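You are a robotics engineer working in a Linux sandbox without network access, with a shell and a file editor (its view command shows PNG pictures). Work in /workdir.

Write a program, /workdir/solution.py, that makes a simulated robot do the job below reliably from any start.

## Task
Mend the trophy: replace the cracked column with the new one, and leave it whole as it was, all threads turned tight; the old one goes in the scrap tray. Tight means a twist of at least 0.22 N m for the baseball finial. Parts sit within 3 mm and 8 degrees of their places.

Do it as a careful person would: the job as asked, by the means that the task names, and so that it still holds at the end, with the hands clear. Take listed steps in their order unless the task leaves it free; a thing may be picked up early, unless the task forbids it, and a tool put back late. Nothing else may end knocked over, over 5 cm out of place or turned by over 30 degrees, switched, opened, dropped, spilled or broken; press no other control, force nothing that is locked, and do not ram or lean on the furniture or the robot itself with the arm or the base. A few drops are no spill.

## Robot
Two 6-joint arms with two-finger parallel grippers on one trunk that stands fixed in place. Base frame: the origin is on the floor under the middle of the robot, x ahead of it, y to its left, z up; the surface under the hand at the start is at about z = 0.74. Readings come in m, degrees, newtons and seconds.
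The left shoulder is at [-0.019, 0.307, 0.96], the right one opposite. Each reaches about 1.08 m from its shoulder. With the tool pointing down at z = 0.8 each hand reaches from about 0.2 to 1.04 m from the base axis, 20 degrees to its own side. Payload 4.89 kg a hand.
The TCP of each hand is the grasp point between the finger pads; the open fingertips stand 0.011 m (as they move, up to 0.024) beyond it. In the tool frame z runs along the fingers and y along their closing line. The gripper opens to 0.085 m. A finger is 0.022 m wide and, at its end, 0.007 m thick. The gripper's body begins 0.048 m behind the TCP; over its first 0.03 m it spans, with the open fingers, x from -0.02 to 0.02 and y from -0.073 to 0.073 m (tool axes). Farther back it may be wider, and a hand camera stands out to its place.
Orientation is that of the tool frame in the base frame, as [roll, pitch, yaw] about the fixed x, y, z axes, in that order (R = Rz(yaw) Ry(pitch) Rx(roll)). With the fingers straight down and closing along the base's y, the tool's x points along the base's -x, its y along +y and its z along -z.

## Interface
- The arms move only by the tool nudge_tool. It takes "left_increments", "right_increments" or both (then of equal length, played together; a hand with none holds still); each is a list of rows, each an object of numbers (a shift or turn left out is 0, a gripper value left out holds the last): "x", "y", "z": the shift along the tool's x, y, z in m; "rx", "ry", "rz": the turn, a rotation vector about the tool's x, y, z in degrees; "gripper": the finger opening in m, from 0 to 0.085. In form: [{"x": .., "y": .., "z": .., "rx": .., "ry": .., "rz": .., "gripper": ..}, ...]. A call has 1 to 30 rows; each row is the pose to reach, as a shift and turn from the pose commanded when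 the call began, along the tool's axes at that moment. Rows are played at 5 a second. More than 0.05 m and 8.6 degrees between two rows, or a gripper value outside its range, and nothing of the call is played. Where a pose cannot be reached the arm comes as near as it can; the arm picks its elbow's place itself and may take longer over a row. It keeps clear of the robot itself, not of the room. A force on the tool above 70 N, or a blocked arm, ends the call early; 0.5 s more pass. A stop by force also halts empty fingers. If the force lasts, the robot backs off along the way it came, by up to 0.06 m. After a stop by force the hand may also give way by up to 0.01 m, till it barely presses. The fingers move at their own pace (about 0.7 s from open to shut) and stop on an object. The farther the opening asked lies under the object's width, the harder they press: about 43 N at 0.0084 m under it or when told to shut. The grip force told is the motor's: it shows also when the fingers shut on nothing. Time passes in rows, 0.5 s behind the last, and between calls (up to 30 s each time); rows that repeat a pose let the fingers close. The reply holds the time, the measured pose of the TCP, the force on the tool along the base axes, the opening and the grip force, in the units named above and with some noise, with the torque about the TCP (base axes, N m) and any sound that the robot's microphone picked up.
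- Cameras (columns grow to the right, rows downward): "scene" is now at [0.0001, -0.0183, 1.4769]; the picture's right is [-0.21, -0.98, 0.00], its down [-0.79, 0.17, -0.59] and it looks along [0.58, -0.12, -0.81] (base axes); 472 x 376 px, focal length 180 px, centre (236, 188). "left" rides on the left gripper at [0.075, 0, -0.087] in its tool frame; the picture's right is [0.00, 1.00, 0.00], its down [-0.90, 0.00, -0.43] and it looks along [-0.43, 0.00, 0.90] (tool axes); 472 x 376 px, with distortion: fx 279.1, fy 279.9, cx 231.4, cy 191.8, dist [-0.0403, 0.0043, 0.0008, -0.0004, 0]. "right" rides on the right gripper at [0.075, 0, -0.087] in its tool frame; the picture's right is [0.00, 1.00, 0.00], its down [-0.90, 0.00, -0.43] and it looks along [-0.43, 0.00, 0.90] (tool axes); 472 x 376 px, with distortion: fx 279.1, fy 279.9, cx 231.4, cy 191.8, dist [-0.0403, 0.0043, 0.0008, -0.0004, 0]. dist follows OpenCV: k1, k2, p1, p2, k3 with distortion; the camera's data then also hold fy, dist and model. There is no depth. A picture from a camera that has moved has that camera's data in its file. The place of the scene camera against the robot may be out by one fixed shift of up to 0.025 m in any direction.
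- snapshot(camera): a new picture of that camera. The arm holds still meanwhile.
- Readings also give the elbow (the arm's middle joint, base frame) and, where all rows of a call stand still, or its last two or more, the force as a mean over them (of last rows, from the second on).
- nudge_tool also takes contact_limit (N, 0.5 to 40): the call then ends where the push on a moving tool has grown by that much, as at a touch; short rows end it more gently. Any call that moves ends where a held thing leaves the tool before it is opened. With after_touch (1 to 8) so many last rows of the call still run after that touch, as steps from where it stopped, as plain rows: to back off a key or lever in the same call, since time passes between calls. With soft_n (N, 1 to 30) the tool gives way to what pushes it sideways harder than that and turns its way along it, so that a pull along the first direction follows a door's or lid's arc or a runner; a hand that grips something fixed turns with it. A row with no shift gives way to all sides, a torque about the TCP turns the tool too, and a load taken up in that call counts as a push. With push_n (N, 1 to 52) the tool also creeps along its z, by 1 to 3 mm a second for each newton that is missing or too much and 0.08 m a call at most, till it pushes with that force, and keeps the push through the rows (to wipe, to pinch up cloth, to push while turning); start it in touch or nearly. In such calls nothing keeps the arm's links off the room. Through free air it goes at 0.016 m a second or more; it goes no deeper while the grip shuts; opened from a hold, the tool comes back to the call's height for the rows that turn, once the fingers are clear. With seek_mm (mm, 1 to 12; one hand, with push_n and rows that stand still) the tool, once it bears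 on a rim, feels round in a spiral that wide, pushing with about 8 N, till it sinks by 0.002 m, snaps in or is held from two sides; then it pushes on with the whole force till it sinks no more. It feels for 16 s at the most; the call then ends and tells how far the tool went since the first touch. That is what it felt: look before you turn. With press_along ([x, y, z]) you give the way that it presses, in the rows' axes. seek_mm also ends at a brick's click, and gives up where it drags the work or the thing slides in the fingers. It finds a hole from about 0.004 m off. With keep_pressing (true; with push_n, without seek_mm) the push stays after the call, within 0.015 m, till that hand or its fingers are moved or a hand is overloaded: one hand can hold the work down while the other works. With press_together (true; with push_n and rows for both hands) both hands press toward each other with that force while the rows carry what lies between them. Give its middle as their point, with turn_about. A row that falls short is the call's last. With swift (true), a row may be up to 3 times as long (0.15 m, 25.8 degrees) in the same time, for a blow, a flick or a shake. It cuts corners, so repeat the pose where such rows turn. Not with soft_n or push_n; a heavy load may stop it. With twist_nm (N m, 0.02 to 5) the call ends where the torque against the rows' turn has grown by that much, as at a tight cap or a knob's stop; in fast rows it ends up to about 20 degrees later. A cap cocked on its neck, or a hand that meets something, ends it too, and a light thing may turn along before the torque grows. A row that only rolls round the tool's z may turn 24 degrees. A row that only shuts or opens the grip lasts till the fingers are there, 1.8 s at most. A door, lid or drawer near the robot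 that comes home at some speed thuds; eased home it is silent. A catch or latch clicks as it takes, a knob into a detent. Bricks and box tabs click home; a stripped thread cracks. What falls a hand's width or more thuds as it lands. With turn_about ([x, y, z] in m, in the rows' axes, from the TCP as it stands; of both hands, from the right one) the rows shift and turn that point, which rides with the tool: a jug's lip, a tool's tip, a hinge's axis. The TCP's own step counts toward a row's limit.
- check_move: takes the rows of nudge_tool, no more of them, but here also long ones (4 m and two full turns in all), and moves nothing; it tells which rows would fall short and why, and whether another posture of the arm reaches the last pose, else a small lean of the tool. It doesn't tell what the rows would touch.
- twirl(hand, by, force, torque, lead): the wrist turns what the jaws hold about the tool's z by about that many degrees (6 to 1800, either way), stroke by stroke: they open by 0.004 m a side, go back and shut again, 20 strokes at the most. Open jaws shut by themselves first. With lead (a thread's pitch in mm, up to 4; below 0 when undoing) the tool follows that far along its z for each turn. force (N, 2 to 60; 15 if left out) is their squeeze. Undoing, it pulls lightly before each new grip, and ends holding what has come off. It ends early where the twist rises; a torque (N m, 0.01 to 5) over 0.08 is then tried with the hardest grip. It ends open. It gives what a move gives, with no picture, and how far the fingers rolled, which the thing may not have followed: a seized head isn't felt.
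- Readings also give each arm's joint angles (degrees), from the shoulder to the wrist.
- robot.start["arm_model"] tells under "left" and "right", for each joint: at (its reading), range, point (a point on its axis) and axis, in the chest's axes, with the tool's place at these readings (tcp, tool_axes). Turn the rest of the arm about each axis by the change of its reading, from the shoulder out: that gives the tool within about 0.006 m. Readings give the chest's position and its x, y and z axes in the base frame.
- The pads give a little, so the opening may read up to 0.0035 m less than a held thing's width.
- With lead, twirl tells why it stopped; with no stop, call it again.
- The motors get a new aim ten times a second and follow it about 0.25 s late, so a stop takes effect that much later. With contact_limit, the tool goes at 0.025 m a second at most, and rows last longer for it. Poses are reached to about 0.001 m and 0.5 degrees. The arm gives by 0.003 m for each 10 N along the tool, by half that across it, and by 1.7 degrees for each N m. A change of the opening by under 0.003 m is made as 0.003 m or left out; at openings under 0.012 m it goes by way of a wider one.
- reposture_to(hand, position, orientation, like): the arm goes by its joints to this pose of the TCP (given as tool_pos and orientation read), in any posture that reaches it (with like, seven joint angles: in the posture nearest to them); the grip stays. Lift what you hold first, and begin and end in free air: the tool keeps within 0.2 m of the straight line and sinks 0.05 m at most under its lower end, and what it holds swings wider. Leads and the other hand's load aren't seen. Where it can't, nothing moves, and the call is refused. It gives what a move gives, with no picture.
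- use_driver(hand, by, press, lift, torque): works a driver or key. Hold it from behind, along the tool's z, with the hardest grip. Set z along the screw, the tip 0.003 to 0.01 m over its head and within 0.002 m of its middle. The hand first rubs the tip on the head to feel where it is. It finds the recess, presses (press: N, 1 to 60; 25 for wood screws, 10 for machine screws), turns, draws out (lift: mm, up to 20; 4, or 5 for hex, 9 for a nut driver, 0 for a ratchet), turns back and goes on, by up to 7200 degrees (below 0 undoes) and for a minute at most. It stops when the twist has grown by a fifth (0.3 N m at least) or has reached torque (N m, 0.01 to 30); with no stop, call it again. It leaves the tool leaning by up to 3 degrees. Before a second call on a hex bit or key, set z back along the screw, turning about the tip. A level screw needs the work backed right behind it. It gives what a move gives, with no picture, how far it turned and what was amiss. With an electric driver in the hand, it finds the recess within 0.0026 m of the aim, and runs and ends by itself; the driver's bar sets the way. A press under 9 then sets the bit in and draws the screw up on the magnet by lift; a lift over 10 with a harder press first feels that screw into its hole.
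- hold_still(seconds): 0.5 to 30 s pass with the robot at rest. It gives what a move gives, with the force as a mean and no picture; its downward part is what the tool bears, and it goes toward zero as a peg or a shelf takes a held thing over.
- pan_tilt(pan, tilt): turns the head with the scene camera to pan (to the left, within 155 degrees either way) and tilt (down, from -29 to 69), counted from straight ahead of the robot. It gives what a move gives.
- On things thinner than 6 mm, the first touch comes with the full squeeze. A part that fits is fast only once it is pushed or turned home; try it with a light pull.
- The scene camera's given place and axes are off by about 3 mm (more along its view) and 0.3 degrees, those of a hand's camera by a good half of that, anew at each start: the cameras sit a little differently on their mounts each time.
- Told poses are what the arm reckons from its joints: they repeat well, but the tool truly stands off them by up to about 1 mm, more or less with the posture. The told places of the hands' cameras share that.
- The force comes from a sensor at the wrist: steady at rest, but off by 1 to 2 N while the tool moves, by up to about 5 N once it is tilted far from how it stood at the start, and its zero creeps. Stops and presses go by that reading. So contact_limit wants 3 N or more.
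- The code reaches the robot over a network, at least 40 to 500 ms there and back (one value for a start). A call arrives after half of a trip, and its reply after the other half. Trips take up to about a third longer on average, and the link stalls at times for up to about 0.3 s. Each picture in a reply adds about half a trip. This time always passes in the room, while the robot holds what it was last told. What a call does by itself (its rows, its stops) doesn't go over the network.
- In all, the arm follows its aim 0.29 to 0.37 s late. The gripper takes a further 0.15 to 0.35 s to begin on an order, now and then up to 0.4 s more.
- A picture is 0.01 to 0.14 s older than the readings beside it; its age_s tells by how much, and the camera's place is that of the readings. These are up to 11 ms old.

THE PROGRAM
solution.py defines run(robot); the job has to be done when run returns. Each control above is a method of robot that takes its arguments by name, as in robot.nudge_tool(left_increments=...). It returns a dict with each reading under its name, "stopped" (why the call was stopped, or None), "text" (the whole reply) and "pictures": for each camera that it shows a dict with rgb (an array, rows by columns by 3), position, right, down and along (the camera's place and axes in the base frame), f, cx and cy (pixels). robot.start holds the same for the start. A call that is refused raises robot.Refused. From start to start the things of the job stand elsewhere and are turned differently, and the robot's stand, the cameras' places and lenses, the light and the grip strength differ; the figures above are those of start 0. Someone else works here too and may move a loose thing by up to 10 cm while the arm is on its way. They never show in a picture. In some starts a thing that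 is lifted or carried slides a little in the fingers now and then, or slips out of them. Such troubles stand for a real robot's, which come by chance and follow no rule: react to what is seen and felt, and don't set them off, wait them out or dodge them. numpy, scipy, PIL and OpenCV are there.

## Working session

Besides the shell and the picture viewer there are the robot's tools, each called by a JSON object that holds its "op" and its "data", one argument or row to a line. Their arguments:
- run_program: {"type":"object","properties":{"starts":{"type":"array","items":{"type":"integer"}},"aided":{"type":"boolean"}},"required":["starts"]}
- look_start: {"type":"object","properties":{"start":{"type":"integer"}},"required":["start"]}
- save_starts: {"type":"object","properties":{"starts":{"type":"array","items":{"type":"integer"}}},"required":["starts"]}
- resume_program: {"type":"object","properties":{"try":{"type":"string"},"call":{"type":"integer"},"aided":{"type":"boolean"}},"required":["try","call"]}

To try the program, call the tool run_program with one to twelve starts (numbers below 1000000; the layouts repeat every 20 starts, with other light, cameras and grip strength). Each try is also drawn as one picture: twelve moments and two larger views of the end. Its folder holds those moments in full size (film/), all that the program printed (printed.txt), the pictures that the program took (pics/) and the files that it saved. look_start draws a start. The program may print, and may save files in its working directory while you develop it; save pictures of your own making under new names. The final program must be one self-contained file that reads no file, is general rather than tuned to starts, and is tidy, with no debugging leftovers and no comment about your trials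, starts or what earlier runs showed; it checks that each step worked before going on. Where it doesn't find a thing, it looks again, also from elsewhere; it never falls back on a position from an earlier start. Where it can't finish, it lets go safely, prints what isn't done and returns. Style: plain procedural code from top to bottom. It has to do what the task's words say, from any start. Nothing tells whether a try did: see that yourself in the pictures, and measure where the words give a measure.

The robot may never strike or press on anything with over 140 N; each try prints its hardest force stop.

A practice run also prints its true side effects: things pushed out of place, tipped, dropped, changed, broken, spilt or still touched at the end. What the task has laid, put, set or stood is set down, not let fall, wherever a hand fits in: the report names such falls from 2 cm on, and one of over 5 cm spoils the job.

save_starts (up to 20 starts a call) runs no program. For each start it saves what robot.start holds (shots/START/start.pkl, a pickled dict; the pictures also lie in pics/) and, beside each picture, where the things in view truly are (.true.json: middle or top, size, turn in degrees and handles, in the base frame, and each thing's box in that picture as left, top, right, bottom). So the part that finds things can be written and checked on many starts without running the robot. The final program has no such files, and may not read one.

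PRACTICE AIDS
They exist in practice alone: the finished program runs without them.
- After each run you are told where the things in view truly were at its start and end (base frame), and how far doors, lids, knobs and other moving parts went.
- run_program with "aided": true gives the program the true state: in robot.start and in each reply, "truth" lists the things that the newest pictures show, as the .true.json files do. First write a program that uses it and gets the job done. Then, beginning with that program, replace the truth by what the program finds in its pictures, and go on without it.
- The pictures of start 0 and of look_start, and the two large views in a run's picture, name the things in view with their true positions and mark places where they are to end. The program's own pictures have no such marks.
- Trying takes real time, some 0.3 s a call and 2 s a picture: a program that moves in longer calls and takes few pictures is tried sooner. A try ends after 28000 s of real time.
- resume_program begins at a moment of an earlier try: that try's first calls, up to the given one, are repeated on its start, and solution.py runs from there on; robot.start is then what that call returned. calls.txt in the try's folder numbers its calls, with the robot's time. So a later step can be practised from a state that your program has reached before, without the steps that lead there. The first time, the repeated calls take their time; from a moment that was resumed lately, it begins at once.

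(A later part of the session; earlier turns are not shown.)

```bash
cd /workdir; cat src/50_aided.py src/60_job.py src/70_exp.py src/90_dev.py; cat build.sh lg.sh tq.py
```

```text
# ---------------------------------------------------------------- truth-based finders (practice only)

def look(label, camera="right"):
    reply = S.robot.snapshot(camera=camera)
    LOG_LOOK(label, camera, reply)
    return reply


def true_thing(view, name):
    for t in view.get("truth", []):
        if t["name"] == name:
            return t


def locate_trophy(view):
    t = true_thing(view, "trophy base")
    if t is not None:
        S.trophy = np.array([*t["centre"][:2], t["yaw"]])
    return t is not None


def locate_part(view, name):
    t = true_thing(view, name)
    if t is None or t["tilt"] > 10:
        return None
    return np.array([*t["centre"][:2], t["yaw"]])


def locate_held(view):
    t = true_thing(view, S.held)
    position, axes = told_pose()
    if t is None or np.linalg.norm(t["centre"] - position) > 0.06:
        return False
    S.grip = axes.T @ (np.array(t["centre"]) - PARTS[S.held].height / 2 * UP - position), axes.T @ UP
    LOG("grip", S.held, (S.grip[0] * 1000).round(1), "tilt", t["tilt"])
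    return True


def survey():
    view = make_view(S.robot.start["pictures"]["scene"])
    S.leaflet, S.tray, S.trophy = find_leaflet(view), find_tray(view), find_trophy(view)
    S.loose["new column"] = locate_part(S.robot.start, "new column")
    S.free = find_free_table(view)
    LOG("survey", S.leaflet, S.tray, S.trophy, S.loose, len(S.free))


# ---------------------------------------------------------------- the job

def park_left():
    position, axes = told_pose("left")
    shift = axes.T @ (np.array([0.40, 0.50, 1.20]) - position)
    count = int(np.ceil(np.linalg.norm(shift) / 0.045))
    S.reply = S.robot.nudge_tool(left_increments=[row(shift * (i + 1) / count) for i in range(count)])


def seat(name):
    return np.array([*S.trophy[:2], TABLE + PARTS[name].seat])


def over_rod():
    return np.array([*S.trophy[:2], TABLE + ROD_TOP + 0.016])


def heading_for(position, roll):
    """The heading at which the upright hand has a given roll of the wrist."""
    return arm_at(np.r_[position, 0.0, 0.0])[1] - roll


def roll_by(angle, sink=0.0, step=23.5, **options):
    count = int(np.ceil(abs(angle) / step))
    return play([row((0, 0, sink * (i + 1) / count), (0, 0, angle * (i + 1) / count)) for i in range(count)], **options)


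def rest_force():
    play([row()] * 3)
    return np.array(S.reply["right_mean force"])


def close_on(name):
    play([row(opening=PARTS[name].width - 0.012)] * 2)
    LOG("width", name, S.reply["right_gripper_width"])
    if abs(S.reply["right_gripper_width"] - PARTS[name].width + 0.002) > 0.005:
        raise Trouble("missed the " + name)
    S.held = name


def carry_pose(foot, heading):
    """The pose that has the held part upright with its foot at a point."""
    offset, axis = S.grip
    lean = np.degrees(np.arctan2(-axis[0], -axis[2]))
    return np.r_[foot - tool_axes(np.float64(heading), lean) @ offset, heading, lean]


def note_grip(foot):
    position, axes = S.aim
    S.grip = axes.T @ (foot - position), axes.T @ UP


def check_held(label):
    if not locate_held(look(label)):
        for camera in ("scene", "left"):
            look("lost", camera)
        raise Trouble("lost the " + S.held)


def centre_on_trophy():
    for height, roll in ((0.33, 0), (0.285, -120), (0.285, 0), (0.285, 120), (0.27, 165)):
        position = np.array([*S.trophy[:2], TABLE + height])
        travel(np.r_[position, heading_for(position, roll), 0.0], 0.085)
        locate_trophy(look("ball"))


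def unscrew():
    name = "baseball finial"
    pose = grip_pose(name, seat(name), S.aim and pose_of(*S.aim)[3])
    trim(np.r_[pose[:2], told_pose()[0][2]])
    zero = rest_force()
    shift_by((pose[2] - told_pose()[0][2]) * UP, 0.005, contact_limit=5)
    look("ball_in")
    trim(pose[:3])
    for stroke in range(14):
        close_on(name)
        if stroke == 0:
            for i in range(5):
                roll_by(-6)
                play([row()] * 2)
            roll_by(-300, -PITCH * 330 / 360)
        else:
            roll_by(-330, -PITCH * 330 / 360)
        pulls = 0
        while pulls < 2:
            play([row((0, 0, -0.0015))] * 3)
            pulls += 1
            if S.reply["right_mean force"][2] - zero[2] < -2.0:
                break
        else:
            break
        play([row((0, 0, 0.0015 * pulls)), row((0, 0, 0.0015 * pulls), opening=0.046)])
        roll_by(330)
    else:
        raise Trouble("the finial does not come off")
    S.stack.pop()
    shift_by(0.025 * UP, 0.005, contact_limit=6)
    S.grip = np.array([0, 0, 0.035]), np.array([0, 0, -1.0])
    view = look("off")
    locate_trophy(view)
    locate_held(view)


def headings_for(name, yaw):
    return [yaw, yaw + 180] if name == "trophy urn" else None


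def take_off(name):
    rise = over_rod()[2] - seat(name)[2]
    heading, gap = best_heading(name, seat(name), rise, ("trophy",), headings_for(name, S.trophy[2]))
    LOG("take_off", name, heading, gap)
    travel(grip_pose(name, over_rod(), heading), wide(name))
    locate_trophy(look("before_off"))
    trim(grip_pose(name, over_rod(), heading)[:3])
    shift_by(-(rise - 0.03) * UP, 0.02)
    look("near_off")
    shift_by(-0.03 * UP, 0.005, contact_limit=5)
    trim(grip_pose(name, seat(name), heading)[:3])
    close_on(name)
    note_grip(seat(name))
    S.stack.pop()
    shift_by(rise * UP, 0.005, contact_limit=8)
    check_held("off")


def set_down(spot, heading):
    name = S.held
    travel(carry_pose(spot + 0.035 * UP, heading))
    check_held("before_down")
    follow([carry_pose(spot + 0.02 * UP, heading)])
    shift_by(-0.025 * UP, 0.004, contact_limit=4)
    set_opening(wide(name))
    S.held = None
    shift_by(0.08 * UP, 0.02)
    place = locate_part(look("down"), name)
    if place is None:
        raise Trouble("the " + name + " does not stand")
    S.loose[name] = place


def pick_up(name):
    for attempt in range(4):
        foot = np.r_[S.loose[name][:2], TABLE]
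        heading, gap = best_heading(name, foot, 0.08, (name,), headings_for(name, S.loose[name][2]))
        LOG("pick_up", name, heading, gap)
        travel(grip_pose(name, foot + 0.08 * UP, heading), wide(name))
        place = locate_part(look("before_up"), name)
        if place is None:
            place = locate_part(look("search", "scene"), name)
            if place is None:
                raise Trouble("cannot find the " + name)
        S.loose[name] = place
        if np.linalg.norm(place[:2] - foot[:2]) > 0.01:
            LOG("MOVED", name)
            continue
        foot = np.r_[place[:2], TABLE]
        trim(grip_pose(name, foot + 0.08 * UP, heading)[:3])
        shift_by(-0.08 * UP, 0.005, contact_limit=5)
        place = locate_part(look("at_up"), name)
        if place is None or np.linalg.norm(place[:2] - foot[:2]) > 0.004:
            LOG("MOVED LATE", name)
            shift_by(0.08 * UP, 0.02)
            continue
        close_on(name)
        note_grip(foot)
        del S.loose[name]
        shift_by(0.05 * UP, 0.015)
        check_held("up")
        return
    raise Trouble("cannot get hold of the " + name)


def bring_over_rod(heading):
    travel(carry_pose(over_rod() + 0.01 * UP, heading))
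    view = look("over_high")
    locate_trophy(view)
    locate_held(view)
    follow([carry_pose(over_rod(), heading)])
    trim(carry_pose(over_rod(), heading)[:3])
    check_held("over")


def put_on(name):
    rise = over_rod()[2] - seat(name)[2]
    heading, gap = best_heading(name, seat(name), rise, ("trophy",), headings_for(name, S.trophy[2]))
    LOG("put_on", name, heading, gap)
    bring_over_rod(heading)
    shift_by(-0.03 * UP, 0.004, contact_limit=5)
    look("entered")
    left = told_pose()[0][2] - carry_pose(seat(name), heading)[2]
    shift_by(-(left + 0.004) * UP, 0.005, contact_limit=5)
    left = told_pose()[0][2] - carry_pose(seat(name), heading)[2]
    LOG("left", name, left)
    look("seated")
    if left > 0.005:
        raise Trouble("the " + name + " does not go down the rod")
    set_opening(wide(name))
    S.held = None
    S.stack.append(name)
    shift_by(0.03 * UP, 0.01)
    look("near_on")
    shift_by((rise - 0.03) * UP, 0.02)
    locate_trophy(look("on"))


def screw_on():
    name = "baseball finial"
    bring_over_rod(heading_for(over_rod(), -165))
    zero = rest_force()
    shift_by(-0.03 * UP, 0.002, contact_limit=3)
    rest_force()
    look("finial_set")
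    tight = False
    for stroke in range(12):
        foot = told_pose()[0] + told_pose()[1] @ S.grip[0]
        LOG("stroke", stroke, "above seat", foot[2] - seat(name)[2])
        if stroke:
            close_on(name)
        if stroke < 4:
            stop = roll_by(330, PITCH * 330 / 360, twist_nm=0.15)
        else:
            for i in range(11):
                stop = roll_by(30, PITCH * 30 / 360, 10, twist_nm=0.1)
                if stop or abs(S.reply["right_wrist_torque"][2]) > 0.12:
                    stop = True
                    break
        if stop:
            for i in range(25):
                play([row(turn=(0, 0, 3))] * 4)
                if abs(S.reply["right_wrist_torque"][2]) > 0.4:
                    tight = True
                    break
                if S.reply["right_joint angles"][6] > 170:
                    break
        rest_force()
        set_opening(0.046)
        if tight:
            break
        roll_by(-165 - S.reply["right_joint angles"][6])
    S.held = None
    S.stack.append(name)
    set_opening(0.085)
    shift_by(0.06 * UP, 0.02)
    look("end")


def run(robot):
    S.robot, S.reply = robot, robot.start
    S.arm, S.aim = measure_arm(robot.start), told_pose()
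    S.leaflet = S.tray = S.trophy = S.free = S.held = None
    S.loose, S.stack = {}, ["cracked column"] + ORDER[1:]
    try:
        survey()
        park_left()
        look("survey", "scene")
        look("survey")
        centre_on_trophy()
        unscrew()
        set_down(*parking_place("baseball finial"))
        while len(S.stack) > 1:
            take_off(S.stack[-1])
            set_down(*parking_place(S.held))
        take_off("cracked column")
        t = true_thing(look("tray", "scene"), "scrap")
        S.tray = np.array([*t["top"][:2], S.tray[2]])
        spot = np.r_[S.tray[:2], TABLE + 0.004]
        set_down(spot, best_heading(S.held, spot, 0.08, ("tray",))[0])
        for name in ORDER[:-1]:
            pick_up(name)
            put_on(name)
        pick_up(ORDER[-1])
        screw_on()
        shift_by(0.08 * UP)
        look("end", "scene")
    except Trouble as trouble:
        print("Not done:", trouble)
        LOG("TROUBLE", trouble)
        for camera in ("scene", "right"):
            look("trouble", camera)

def poll(n=1):
    for i in range(n):
        play([row()] * 2)

def rel():
    a, b = true_thing(S.reply, "baseball finial"), true_thing(S.reply, "trophy base")
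    return wrap(a["yaw"] - b["yaw"])

def regrip(pose, roll=165):
    play([row((0, 0, -0.0003 * S.reply["right_force"][2]))] * 2)
    set_opening(0.05)
    S.aim = told_pose()
    if abs(roll - S.reply["right_joint angles"][6]) > 3: roll_by(roll - S.reply["right_joint angles"][6])
    locate_trophy(S.reply)
    trim(np.r_[S.trophy[:2], pose[2]])

def run(robot):
    S.robot, S.reply = robot, robot.start
    S.arm, S.aim = measure_arm(robot.start), told_pose()
    S.leaflet = S.tray = S.trophy = S.free = S.held = None
    S.loose, S.stack = {}, ["cracked column"] + ORDER[1:]
    view = make_view(S.robot.start["pictures"]["scene"])
    S.leaflet, S.tray, S.trophy = find_leaflet(view), find_tray(view), find_trophy(view)
    park_left()
    locate_trophy(robot.start)
    name = "baseball finial"
    for height, roll in ((0.33, 0), (0.285, -120), (0.285, 0), (0.285, 120), (0.27, 140)):
        position = np.array([*S.trophy[:2], TABLE + height])
        travel(np.r_[position, heading_for(position, roll), 0.0], 0.085)
        look("ball")
    pose = grip_pose(name, seat(name), pose_of(*S.aim)[3])
    trim(np.r_[pose[:2], told_pose()[0][2]])
    look("A")
    shift_by((pose[2] - told_pose()[0][2]) * UP, 0.01)
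    trim(pose[:3])
    look("ball_in")
    close_on(name)
    play([row((0, 0, 0.004))] * 2)
    for i in range(4):
        play([row(turn=(0, 0, -4))])
    LOG("REL plain", rel())
    if rel() < 10:
        regrip(pose, 140); close_on(name); play([row((0, 0, 0.004))] * 2)
        for i in range(2): play([row(turn=(0, 0, 8))])
        for i in range(3): play([row(turn=(0, 0, -8))])
        LOG("REL rock", rel())
    if rel() < 10:
        regrip(pose, 140); close_on(name); play([row((0, 0, 0.004))] * 2)
        play([row(turn=(0, 0, -24))] * 2, swift=True)
        LOG("REL swift", rel())
    if rel() < 10:
        regrip(pose, 140); play([row(opening=0.0)] * 3); play([row((0, 0, 0.008))] * 2)
        for i in range(3): play([row(turn=(0, 0, -8))])
        LOG("REL hard", rel())
    if rel() < 10:
        regrip(pose, 140)
        S.reply = robot.twirl(hand="right", by=-60, force=60, torque=1.5)
        S.aim = told_pose(); LOG_PLAY([row()], {})
        LOG("REL twirl", rel())
    set_opening(0.06)
    shift_by(0.06 * UP); look("C")


import pickle as _pickle, time as _time
_D = SimpleNamespace(n=0, seen={}, t0=_time.time(), calls=0)
def LOG(*a):
    with open("log.txt", "a") as f:
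        print(*[np.round(x, 4).tolist() if isinstance(x, (np.ndarray, float, np.floating)) else x for x in a], file=f)
def _truth(reply):
    out = []
    for t in reply.get("truth", []):
        if "centre" not in t: continue
        now = (*t["centre"], t["yaw"], t["tilt"])
        if _D.seen.get(t["name"]) != now:
            out.append("%s %s y%s t%s" % (t["name"].split()[-1] if "column" not in t["name"] else t["name"], t["centre"], t["yaw"], t["tilt"]))
        _D.seen[t["name"]] = now
    if out: LOG("      =", "; ".join(out))
def LOG_PLAY(rows, options):
    r = S.reply
    last = {k: round(v, 4) for k, v in rows[-1].items() if abs(v) > 1e-5}
    LOG("  play", r["clock"], "real", round(_time.time() - _D.t0), len(rows), last, options or "", "|", pose_of(*told_pose()), "F", r.get("right_mean force") or r["right_force"],
        "T", r["right_wrist_torque"], "w", r["right_gripper_width"], r["right_grip_force"], "j7", r["right_joint angles"][6], "err", (1000 * (told_pose()[0] - S.aim[0])).round(1), "STOP " + r["stopped"] if r["stopped"] else "")
    for l in r["text"].split("\n"):
        if l.strip() and not l.startswith(("chest", "head", "left_", "right_", "clock", "right joints allow", "left joints allow")): LOG("      |", l[:300])
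    _truth(r)
def LOG_LOOK(label, camera, reply):
    _D.n += 1
    name = "%03d_%s_%s_%s" % (_D.n, label, camera, (S.held or "none").replace(" ", "-"))
    state = dict(trophy=S.trophy, tray=S.tray, leaflet=S.leaflet, loose=dict(S.loose), stack=list(S.stack), held=S.held, grip=getattr(S, "grip", None), free=S.free,
                 reply={k: v for k, v in S.reply.items() if k not in ("pictures", "arm_model", "truth")}, cal=getattr(S, "calibration", None))
    if "pictures" in reply:
        _pickle.dump((reply["pictures"][camera], reply.get("truth"), state), open(name + ".pkl", "wb"))
    LOG("LOOK", name)
    _truth(reply)
#!/bin/bash
cd /workdir && cat "$@" > solution.py && python3 -m py_compile solution.py && wc -l solution.py
#!/bin/bash
sed -e 's/real [0-9]* //' -e 's/the force on the tool changed by as much as was asked.*/FORCE/' -e 's/stopped in//' -e 's/(right hand)//' -e "s/{'contact_limit': \([0-9.]*\)}/CL\1/" -e "s/'//g" -e 's/; the commanded pose.*//' | grep -v "^      |  row" | cut -c1-${1:-240}
import sys,re
def show(f,a,b,maxn=60):
    on=False; base=fin=None; out=[]; cur=None
    for l in open(f):
        if a in l: on=True
        if on and b in l: break
        if l.startswith('      ='):
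            m=re.search(r'base (\[[^]]*\]) y(\S+) t(\d+)',l); 
            if m: base=m.groups()
            m=re.search(r'finial (\[[^]]*\]) y(\S+) t(\d+)',l)
            if m: fin=m.groups()
            if out and on: out[-1][1]=(base,fin)
        if on and l.startswith('  play'):
            m=re.match(r'  play (\S+) real \d+ (\d+) (\{[^}]*\}) (.*?)\| (\[[^]]*\]) F (\[[^]]*\]) T (\[[^]]*\]) w (\S+) (\S+) j7 (\S+) err \[[^]]*\] ?(.*)',l)
            g=m.groups(); z=eval(g[4])[2]
            out.append([f"{g[0]} n{g[1]} {g[2][:40]}{g[3][:32]} z{z} F{g[5]} T{g[6]} w{g[7]}/{g[8]} j{g[9]} {g[10][:60]}".replace("'",""),(base,fin)])
    for s,(b_,f_) in out[:maxn]: print(s,'| base',b_[1] if b_ else '', 't'+b_[2] if b_ else '','fin',(f_[1],eval(f_[0])[2],'t'+f_[2]) if f_ else '')
show(sys.argv[1],sys.argv[2],sys.argv[3],int(sys.argv[4]))
```

```bash
cd /workdir; for s in 7 27 47 67 12 13 14 15 16 17 18 19; do echo "== $s: $(grep REL runs/009_start$s/log.txt | tr '\n' ';')"; done; python3 tq.py runs/009_start7/log.txt "ball_in" "LOOK 008" 60 | cut -c1-220
```

```text
== 7: REL plain 1.0;REL rock 2.0;REL swift 2.0;REL hard 3.0;REL twirl 3.0;
== 27: REL plain 1.0;REL rock 1.0;REL swift 2.0;REL hard 3.0;REL twirl 2.0;
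== 47: REL plain 1.0;REL rock 1.0;REL swift 2.0;REL hard 3.0;REL twirl 3.0;
== 67: REL plain 1.0;REL rock 2.0;REL swift 1.0;REL hard 2.0;REL twirl 3.0;
== 12: REL plain 15.0;
== 13: REL plain 13.0;
== 14: REL plain 15.0;
== 15: REL plain 16.0;
== 16: REL plain 16.0;
== 17: REL plain 15.0;
== 18: REL plain 15.0;
== 19: REL plain 16.0;
23.7 n2 {gripper: 0.023}  z0.9825 F[-0.21, 0.38, 0.38] T[0.14, 0.05, 0.05] w0.0347/39.1 j139.9  | base -56.0 t0 fin ('-56.0', 0.971, 't0')
24.8 n2 {z: 0.004}  z0.9825 F[-2.7, -0.3, 11.1] T[0.37, 0.17, -0.2] w0.0347/39.4 j139.9  | base -56.0 t0 fin ('-56.0', 0.971, 't0')
25.8 n1 {rz: -4.0}  z0.9823 F[-1.6, 0.6, 10.2] T[0.14, 0.17, -0.56] w0.0347/38.9 j137.2  | base -56.0 t0 fin ('-55.0', 0.971, 't0')
26.8 n1 {rz: -4.0}  z0.982 F[-1.3, 1.7, 9.9] T[0.07, 0.13, -0.44] w0.0344/38.8 j132.9  | base -56.0 t0 fin ('-55.0', 0.971, 't0')
27.7 n1 {rz: -4.0}  z0.9816 F[-2.7, 4.0, 10.2] T[0.05, -0.05, -0.38] w0.0339/37.8 j128.9  | base -56.0 t0 fin ('-55.0', 0.971, 't0')
28.7 n1 {rz: -4.0}  z0.9812 F[-2.3, 3.8, 8.9] T[0.14, 0.04, -0.5] w0.0339/37.1 j124.9  | base -56.0 t0 fin ('-55.0', 0.971, 't0')
29.8 n2 {z: -0.0027}  z0.9812 F[-2.4, 3.0, 3.6] T[0.23, 0.0, -0.21] w0.0339/37.1 j124.5  | base -55.0 t0 fin ('-54.0', 0.971, 't0')
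31.8 n1 {gripper: 0.05}  z0.9812 F[-0.34, -0.05, -0.22] T[0.02, 0.01, 0.03] w0.0504/0.1 j124.5  | base -55.0 t0 fin ('-54.0', 0.971, 't0')
32.8 n1 {rz: 15.5}  z0.9803 F[0.5, 0.1, 0.0] T[-0.01, 0.07, 0.02] w0.0504/0.1 j139.6  | base -55.0 t0 fin ('-54.0', 0.971, 't0')
33.7 n1 {x: -0.0005, y: 0.0005, z: -0.0017  z0.9822 F[0.3, -0.5, -0.2] T[0.08, 0.04, 0.01] w0.0504/0.1 j139.4  | base -55.0 t0 fin ('-54.0', 0.971, 't0')
35.5 n2 {gripper: 0.023}  z0.9823 F[-0.3, 0.89, 0.18] T[0.13, 0.19, 0.05] w0.0347/37.6 j139.4  | base -55.0 t0 fin ('-54.0', 0.971, 't0')
36.6 n2 {z: 0.004}  z0.9823 F[-1.7, -0.3, 9.9] T[-0.01, 0.11, -0.14] w0.0347/37.3 j139.4  | base -55.0 t0 fin ('-54.0', 0.971, 't0')
37.6 n1 {rz: 8.0}  z0.9817 F[-2.1, 3.2, 9.0] T[0.02, -0.05, 0.38] w0.0339/36.1 j146.6  | base -55.0 t0 fin ('-54.0', 0.971, 't0')
38.7 n1 {rz: 8.0}  z0.9812 F[1.8, 2.8, 6.1] T[0.04, -0.05, 0.58] w0.0339/35.5 j154.6  | base -57.0 t0 fin ('-57.0', 0.971, 't0')
39.6 n1 {rz: -8.0}  z0.981 F[-1.9, 0.9, 6.8] T[0.05, 0.02, -0.64] w0.0339/35.7 j148.8  | base -56.0 t0 fin ('-55.0', 0.971, 't0')
40.6 n1 {rz: -8.0}  z0.9807 F[2.3, 0.6, 3.0] T[0.09, 0.24, -0.53] w0.0344/36.7 j140.8  | base -51.0 t0 fin ('-50.0', 0.971, 't0')
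41.5 n1 {rz: -8.0}  z0.9803 F[-0.8, 0.4, 4.4] T[0.11, 0.02, -0.7] w0.0344/36.3 j132.5  | base -45.0 t0 fin ('-43.0', 0.971, 't0')
42.7 n2 {z: -0.0013}  z0.9803 F[-1.3, 0.0, 3.6] T[0.28, 0.13, -0.47] w0.0344/36.8 j131.9  | base -45.0 t0 fin ('-43.0', 0.971, 't0')
44.1 n1 {gripper: 0.05}  z0.9795 F[-0.4, 0.07, 0.93] T[0.01, 0.02, 0.0] w0.0501/0.1 j131.3  | base -44.0 t0 fin ('-43.0', 0.971, 't0')
45.0 n1 {rz: 8.7}  z0.9796 F[0.6, -1.1, -0.2] T[0.17, 0.09, 0.01] w0.0501/0.1 j140.1  | base -44.0 t0 fin ('-43.0', 0.971, 't0')
46.0 n1 {x: -0.0008, y: 0.001, z: -0.0024}  z0.9822 F[0.3, -0.2, 0.0] T[0.04, 0.06, 0.0] w0.0501/0.1 j139.9  | base -44.0 t0 fin ('-43.0', 0.971, 't0')
47.6 n2 {gripper: 0.023}  z0.9824 F[0.01, 0.48, 0.11] T[-0.25, -0.03, 0.04] w0.0339/38.2 j140.1  | base -45.0 t0 fin ('-43.0', 0.971, 't0')
48.7 n2 {z: 0.004}  z0.9823 F[-2.9, 0.0, 10.9] T[0.07, 0.12, -0.18] w0.0339/38.7 j140.1  | base -45.0 t0 fin ('-43.0', 0.971, 't0')
49.9 n2 {rz: -24.0}{swift: True}  z0.9811 F[-1.2, 0.9, 7.4] T[0.06, 0.1, -0.71] w0.0344/40.1 j117.4  | base -32.0 t0 fin ('-30.0', 0.971, 't0')
51.2 n2 {z: -0.0022}  z0.9811 F[-1.0, 1.3, 2.5] T[-0.29, -0.27, -0.07] w0.0344/40.2 j116.5  | base -31.0 t0 fin ('-29.0', 0.971, 't0')
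53.2 n1 {gripper: 0.05}  z0.9811 F[-0.23, 0.09, -0.09] T[0.01, 0.0, 0.0] w0.0501/0.1 j116.4  | base -31.0 t0 fin ('-29.0', 0.971, 't0')
54.3 n2 {rz: 23.6}  z0.9805 F[0.0, -0.1, -0.1] T[0.0, 0.01, 0.01] w0.0501/0.1 j139.5  | base -31.0 t0 fin ('-29.0', 0.971, 't0')
55.3 n1 {x: -0.0004, y: 0.0004, z: -0.0015  z0.9815 F[0.4, -0.2, -0.5] T[0.02, 0.08, 0.01] w0.0501/0.0 j139.2  | base -31.0 t0 fin ('-29.0', 0.971, 't0')
57.2 n3 {}  z0.9815 F[-0.93, 1.13, -0.52] T[0.03, -0.06, 0.0] w0.0339/39.4 j139.3  | base -31.0 t0 fin ('-29.0', 0.971, 't0')
58.4 n2 {z: 0.008}  z0.9814 F[-5.8, 0.0, 20.1] T[-0.02, 0.02, -0.05] w0.0339/39.5 j139.5  | base -31.0 t0 fin ('-29.0', 0.971, 't0')
59.4 n1 {rz: -8.0}  z0.9804 F[-3.6, 3.9, 15.9] T[-0.36, -0.12, -0.53] w0.0344/39.6 j132.8  | base -31.0 t0 fin ('-29.0', 0.971, 't0')
60.3 n1 {rz: -8.0}  z0.9796 F[-3.1, 4.3, 14.8] T[-0.04, 0.04, -0.49] w0.0339/39.5 j124.6  | base -31.0 t0 fin ('-28.0', 0.971, 't0')
61.4 n1 {rz: -8.0}  z0.9788 F[-3.4, 1.1, 12.6] T[-0.03, 0.17, -0.77] w0.0339/39.8 j116.9  | base -28.0 t0 fin ('-25.0', 0.971, 't0')
62.5 n2 {z: -0.0038}  z0.9788 F[-2.4, 0.8, 3.7] T[-0.25, -0.25, -0.05] w0.0339/40.3 j115.8  | base -28.0 t0 fin ('-24.0', 0.971, 't0')
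64.3 n1 {gripper: 0.05}  z0.9788 F[-0.11, 0.78, -0.06] T[-0.09, 0.0, 0.01] w0.0504/0.0 j115.7  | base -28.0 t0 fin ('-24.0', 0.971, 't0')
65.5 n2 {rz: 24.3}  z0.9777 F[0.7, 0.6, -0.3] T[-0.09, 0.12, 0.0] w0.0504/0.1 j139.6  | base -28.0 t0 fin ('-24.0', 0.971, 't0')
66.4 n1 {x: -0.0004, y: 0.0017, z: -0.0043  z0.9818 F[0.2, 0.0, -0.7] T[0.0, 0.04, -0.01] w0.0504/0.1 j139.3  | base -28.0 t0 fin ('-24.0', 0.971, 't0')
73.7 n1 {}  z0.9823 F[-0.04, -0.32, -0.58] T[-0.02, -0.03, 0.01] w0.0504/0.0 j79.1  | base 29.0 t0 fin ('32.0', 0.971, 't0')
75.0 n1 {gripper: 0.06}  z0.9823 F[-0.2, -0.08, 0.21] T[0.01, -0.02, 0.01] w0.0605/0.1 j79.1  | base 29.0 t0 fin ('32.0', 0.971, 't0')
76.2 n2 {y: 0.0002, z: -0.06}  z1.042 F[0.1, 0.1, 0.0] T[-0.01, 0.04, 0.0] w0.0605/0.0 j79.1  | base 29.0 t0 fin ('32.0', 0.971, 't0')
```

```bash
cd /workdir; python3 tq.py runs/009_start12/log.txt "ball_in" "LOOK 008" 12 | cut -c1-220; python3 tq.py runs/009_start27/log.txt "ball_in" "LOOK 008" 60 | cut -c1-220; ls runs/009_start27; cat runs/009_start27/printed.txt | head; tail -5 runs/009_start27/calls.txt | cut -c1-300
```

```text
25.1 n2 {gripper: 0.023}  z0.9825 F[0.18, 0.15, 0.89] T[0.2, 0.18, -0.09] w0.0343/27.1 j139.9  | base -86.0 t0 fin ('-86.0', 0.971, 't0')
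26.4 n2 {z: 0.004}  z0.9825 F[-1.8, -1.7, 11.1] T[0.12, 0.17, -0.01] w0.0343/26.8 j139.8  | base -86.0 t0 fin ('-86.0', 0.971, 't0')
27.4 n1 {rz: -4.0}  z0.9825 F[-1.8, -0.8, 11.0] T[-0.07, 0.05, -0.17] w0.0343/27.3 j136.4  | base -86.0 t0 fin ('-83.0', 0.971, 't0')
28.5 n1 {rz: -4.0}  z0.9825 F[-1.9, -1.2, 10.8] T[-0.02, 0.05, -0.13] w0.0343/27.5 j132.5  | base -86.0 t0 fin ('-79.0', 0.971, 't0')
29.6 n1 {rz: -4.0}  z0.9825 F[-1.7, -1.1, 10.6] T[-0.06, 0.09, -0.09] w0.0343/27.0 j128.3  | base -86.0 t0 fin ('-75.0', 0.971, 't0')
30.7 n1 {rz: -4.0}  z0.9825 F[-1.5, -0.7, 10.9] T[-0.12, 0.08, -0.07] w0.0343/27.3 j124.3  | base -86.0 t0 fin ('-71.0', 0.971, 't0')
32.9 n1 {gripper: 0.06}  z0.9825 F[0.05, 0.37, 0.85] T[-0.08, -0.05, 0.02] w0.0596/0.0 j124.3  | base -86.0 t0 fin ('-71.0', 0.971, 't0')
34.1 n2 {x: -0.0, y: -0.0, z: -0.06}  z1.0384 F[-0.9, 0.2, 0.0] T[-0.03, -0.12, 0.0] w0.0601/0.1 j123.8  | base -86.0 t0 fin ('-71.0', 0.971, 't0')
26.2 n2 {gripper: 0.023}  z0.9817 F[0.46, -0.67, 0.86] T[-0.1, -0.11, -0.02] w0.0344/34.4 j139.9  | base -52.0 t0 fin ('-52.0', 0.971, 't0')
27.5 n2 {z: 0.004}  z0.9816 F[-1.5, -0.1, 10.7] T[-0.19, -0.03, -0.02] w0.0344/34.2 j139.9  | base -52.0 t0 fin ('-52.0', 0.971, 't0')
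28.5 n1 {rz: -4.0}  z0.9812 F[-1.2, 0.3, 10.1] T[0.05, 0.04, -0.45] w0.0344/34.4 j136.8  | base -52.0 t0 fin ('-52.0', 0.971, 't0')
29.6 n1 {rz: -4.0}  z0.9809 F[-1.0, 0.5, 6.8] T[0.04, -0.01, -0.39] w0.0348/34.9 j132.8  | base -52.0 t0 fin ('-52.0', 0.971, 't0')
30.7 n1 {rz: -4.0}  z0.9805 F[-0.9, 2.9, 6.9] T[-0.01, 0.0, -0.31] w0.0344/33.9 j128.6  | base -52.0 t0 fin ('-51.0', 0.971, 't0')
31.8 n1 {rz: -4.0}  z0.9801 F[-1.3, 2.6, 6.8] T[0.0, -0.05, -0.22] w0.034/33.5 j124.1  | base -52.0 t0 fin ('-51.0', 0.971, 't0')
33.0 n2 {z: -0.002}  z0.9801 F[0.4, 0.0, 0.5] T[-0.24, -0.21, -0.07] w0.034/33.0 j124.0  | base -52.0 t0 fin ('-51.0', 0.971, 't0')
34.7 n1 {gripper: 0.05}  z0.98 F[-0.2, 0.08, 0.35] T[0.05, -0.04, 0.0] w0.0496/0.0 j123.8  | base -52.0 t0 fin ('-51.0', 0.971, 't0')
35.8 n1 {rz: 16.2}  z0.98 F[0.2, 0.3, 0.3] T[-0.05, 0.02, 0.0] w0.0496/0.0 j139.9  | base -52.0 t0 fin ('-51.0', 0.971, 't0')
36.8 n1 {x: 0.0001, y: 0.0, z: -0.002}  z0.982 F[0.1, 0.0, 0.0] T[0.0, 0.02, 0.01] w0.0496/0.0 j139.9  | base -52.0 t0 fin ('-51.0', 0.971, 't0')
38.7 n2 {gripper: 0.023}  z0.9819 F[0.12, 0.0, 0.3] T[-0.2, -0.09, 0.13] w0.0344/35.9 j139.8  | base -52.0 t0 fin ('-51.0', 0.971, 't0')
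40.0 n2 {z: 0.004}  z0.9818 F[-1.9, 0.0, 10.8] T[-0.06, 0.12, -0.07] w0.0344/35.9 j140.0  | base -52.0 t0 fin ('-51.0', 0.971, 't0')
41.1 n1 {rz: 8.0}  z0.9808 F[-1.5, 2.7, 6.9] T[-0.08, -0.16, 0.43] w0.034/35.1 j147.2  | base -52.0 t0 fin ('-51.0', 0.971, 't0')
42.1 n1 {rz: 8.0}  z0.9803 F[-0.8, 0.5, 6.8] T[-0.19, -0.2, 0.43] w0.0344/35.2 j155.5  | base -53.0 t0 fin ('-53.0', 0.971, 't0')
43.2 n1 {rz: -8.0}  z0.9799 F[-1.1, 1.5, 6.6] T[-0.23, 0.01, -0.27] w0.034/34.9 j149.0  | base -52.0 t0 fin ('-52.0', 0.971, 't0')
44.3 n1 {rz: -8.0}  z0.9795 F[1.9, 0.5, 3.6] T[-0.1, -0.11, -0.64] w0.0344/35.7 j141.6  | base -52.0 t0 fin ('-51.0', 0.971, 't0')
45.4 n1 {rz: -8.0}  z0.9792 F[-0.3, 0.1, 4.6] T[0.04, -0.01, -0.53] w0.0344/35.5 j133.5  | base -49.0 t0 fin ('-48.0', 0.971, 't0')
46.6 n2 {z: -0.0014}  z0.9792 F[-1.7, 1.3, 1.3] T[0.03, -0.04, -0.1] w0.0344/36.1 j132.8  | base -49.0 t0 fin ('-48.0', 0.971, 't0')
48.1 n1 {gripper: 0.05}  z0.9792 F[-0.16, -0.18, 0.01] T[0.05, 0.03, -0.01] w0.05/0.0 j132.3  | base -49.0 t0 fin ('-47.0', 0.971, 't0')
49.2 n1 {rz: 7.7}  z0.9792 F[0.3, 0.2, 0.3] T[-0.03, 0.05, 0.0] w0.05/0.1 j140.0  | base -49.0 t0 fin ('-47.0', 0.971, 't0')
50.3 n1 {x: 0.0003, y: 0.0001, z: -0.0028}  z0.9821 F[0.1, 0.2, 0.0] T[-0.02, 0.01, 0.0] w0.05/0.0 j140.0  | base -49.0 t0 fin ('-47.0', 0.971, 't0')
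52.2 n2 {gripper: 0.023}  z0.9822 F[-0.25, 0.39, 0.32] T[0.05, 0.0, 0.05] w0.034/34.2 j140.1  | base -49.0 t0 fin ('-47.0', 0.971, 't0')
53.4 n2 {z: 0.004}  z0.9822 F[-5.4, 0.9, 10.9] T[0.16, 0.12, -0.15] w0.034/34.7 j140.1  | base -49.0 t0 fin ('-47.0', 0.971, 't0')
54.7 n2 {rz: -24.0}{swift: True}  z0.9802 F[-1.5, 0.2, 5.0] T[0.08, 0.04, -0.4] w0.034/34.7 j116.6  | base -49.0 t0 fin ('-47.0', 0.971, 't0')
56.0 n2 {z: -0.0015}  z0.9802 F[-0.3, 0.2, 1.9] T[-0.15, -0.12, -0.17] w0.034/34.0 j116.4  | base -49.0 t0 fin ('-47.0', 0.971, 't0')
57.9 n1 {gripper: 0.05}  z0.9802 F[-0.09, -0.26, -0.01] T[0.04, -0.02, 0.0] w0.0503/0.0 j116.3  | base -49.0 t0 fin ('-47.0', 0.971, 't0')
59.2 n2 {rz: 23.7}  z0.9797 F[-0.1, 0.0, 0.4] T[0.0, 0.0, 0.01] w0.0503/0.0 j139.4  | base -49.0 t0 fin ('-47.0', 0.971, 't0')
60.2 n1 {x: -0.0004, y: 0.0003, z: -0.0023  z0.9814 F[-0.1, 0.1, -0.3] T[0.0, 0.0, 0.0] w0.0503/0.0 j139.1  | base -49.0 t0 fin ('-47.0', 0.971, 't0')
62.1 n3 {}  z0.9814 F[-0.68, 1.04, 0.22] T[-0.04, 0.0, 0.01] w0.034/35.9 j139.2  | base -49.0 t0 fin ('-47.0', 0.971, 't0')
63.4 n2 {z: 0.008}  z0.9815 F[-5.3, 0.5, 20.5] T[-0.03, 0.0, -0.03] w0.034/36.1 j139.3  | base -49.0 t0 fin ('-47.0', 0.971, 't0')
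64.7 n1 {rz: -8.0}  z0.9796 F[-3.9, 3.8, 15.3] T[0.07, -0.01, -0.37] w0.0344/36.0 j132.3  | base -49.0 t0 fin ('-47.0', 0.971, 't0')
65.8 n1 {rz: -8.0}  z0.9783 F[-2.5, 4.3, 12.6] T[0.01, 0.04, -0.31] w0.0344/35.6 j124.3  | base -49.0 t0 fin ('-47.0', 0.971, 't0')
66.8 n1 {rz: -8.0}  z0.9771 F[-2.2, 3.9, 8.8] T[0.01, 0.03, -0.37] w0.034/35.6 j116.0  | base -49.0 t0 fin ('-46.0', 0.971, 't0')
68.1 n2 {z: -0.0026}  z0.9771 F[-1.0, 3.8, 2.6] T[-0.03, -0.03, -0.13] w0.034/35.7 j115.7  | base -48.0 t0 fin ('-46.0', 0.971, 't0')
70.2 n1 {gripper: 0.05}  z0.9771 F[-0.19, 0.36, 0.17] T[-0.03, 0.05, 0.01] w0.0503/0.0 j115.7  | base -48.0 t0 fin ('-46.0', 0.971, 't0')
71.5 n2 {rz: 24.3}  z0.9763 F[-0.2, 0.2, 0.2] T[-0.02, -0.01, 0.0] w0.0503/0.1 j139.8  | base -48.0 t0 fin ('-46.0', 0.971, 't0')
72.6 n1 {x: 0.0006, y: -0.0002, z: -0.0057  z0.982 F[-0.2, 0.1, -0.5] T[-0.02, -0.02, -0.02] w0.0503/0.0 j140.0  | base -48.0 t0 fin ('-46.0', 0.971, 't0')
79.9 n1 {}  z0.9821 F[-0.24, -0.03, -0.8] T[0.03, -0.05, 0.0] w0.05/0.1 j79.8  | base 5.0 t0 fin ('7.0', 0.971, 't0')
81.4 n1 {gripper: 0.06}  z0.9821 F[-0.19, -0.04, 0.01] T[0.04, -0.02, 0.0] w0.06/0.1 j79.8  | base 5.0 t0 fin ('7.0', 0.971, 't0')
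82.7 n2 {x: 0.0002, y: 0.0002, z: -0.06}  z1.042 F[0.0, -0.2, -0.6] T[0.03, 0.01, -0.01] w0.06/0.0 j79.8  | base 5.0 t0 fin ('7.0', 0.971, 't0')
001_ball_right_none.pkl
002_ball_right_none.pkl
003_ball_right_none.pkl
004_ball_right_none.pkl
005_ball_right_none.pkl
006_A_right_none.pkl
007_ball_in_right_none.pkl
008_C_right_baseball-finial.pkl
calls.txt
film
film.png
log.txt
pics
printed.txt
solution.py
52 72.6 s nudge_tool
53 79.9 s twirl
54 81.4 s nudge_tool
55 82.7 s nudge_tool
56 82.9 s snapshot
```

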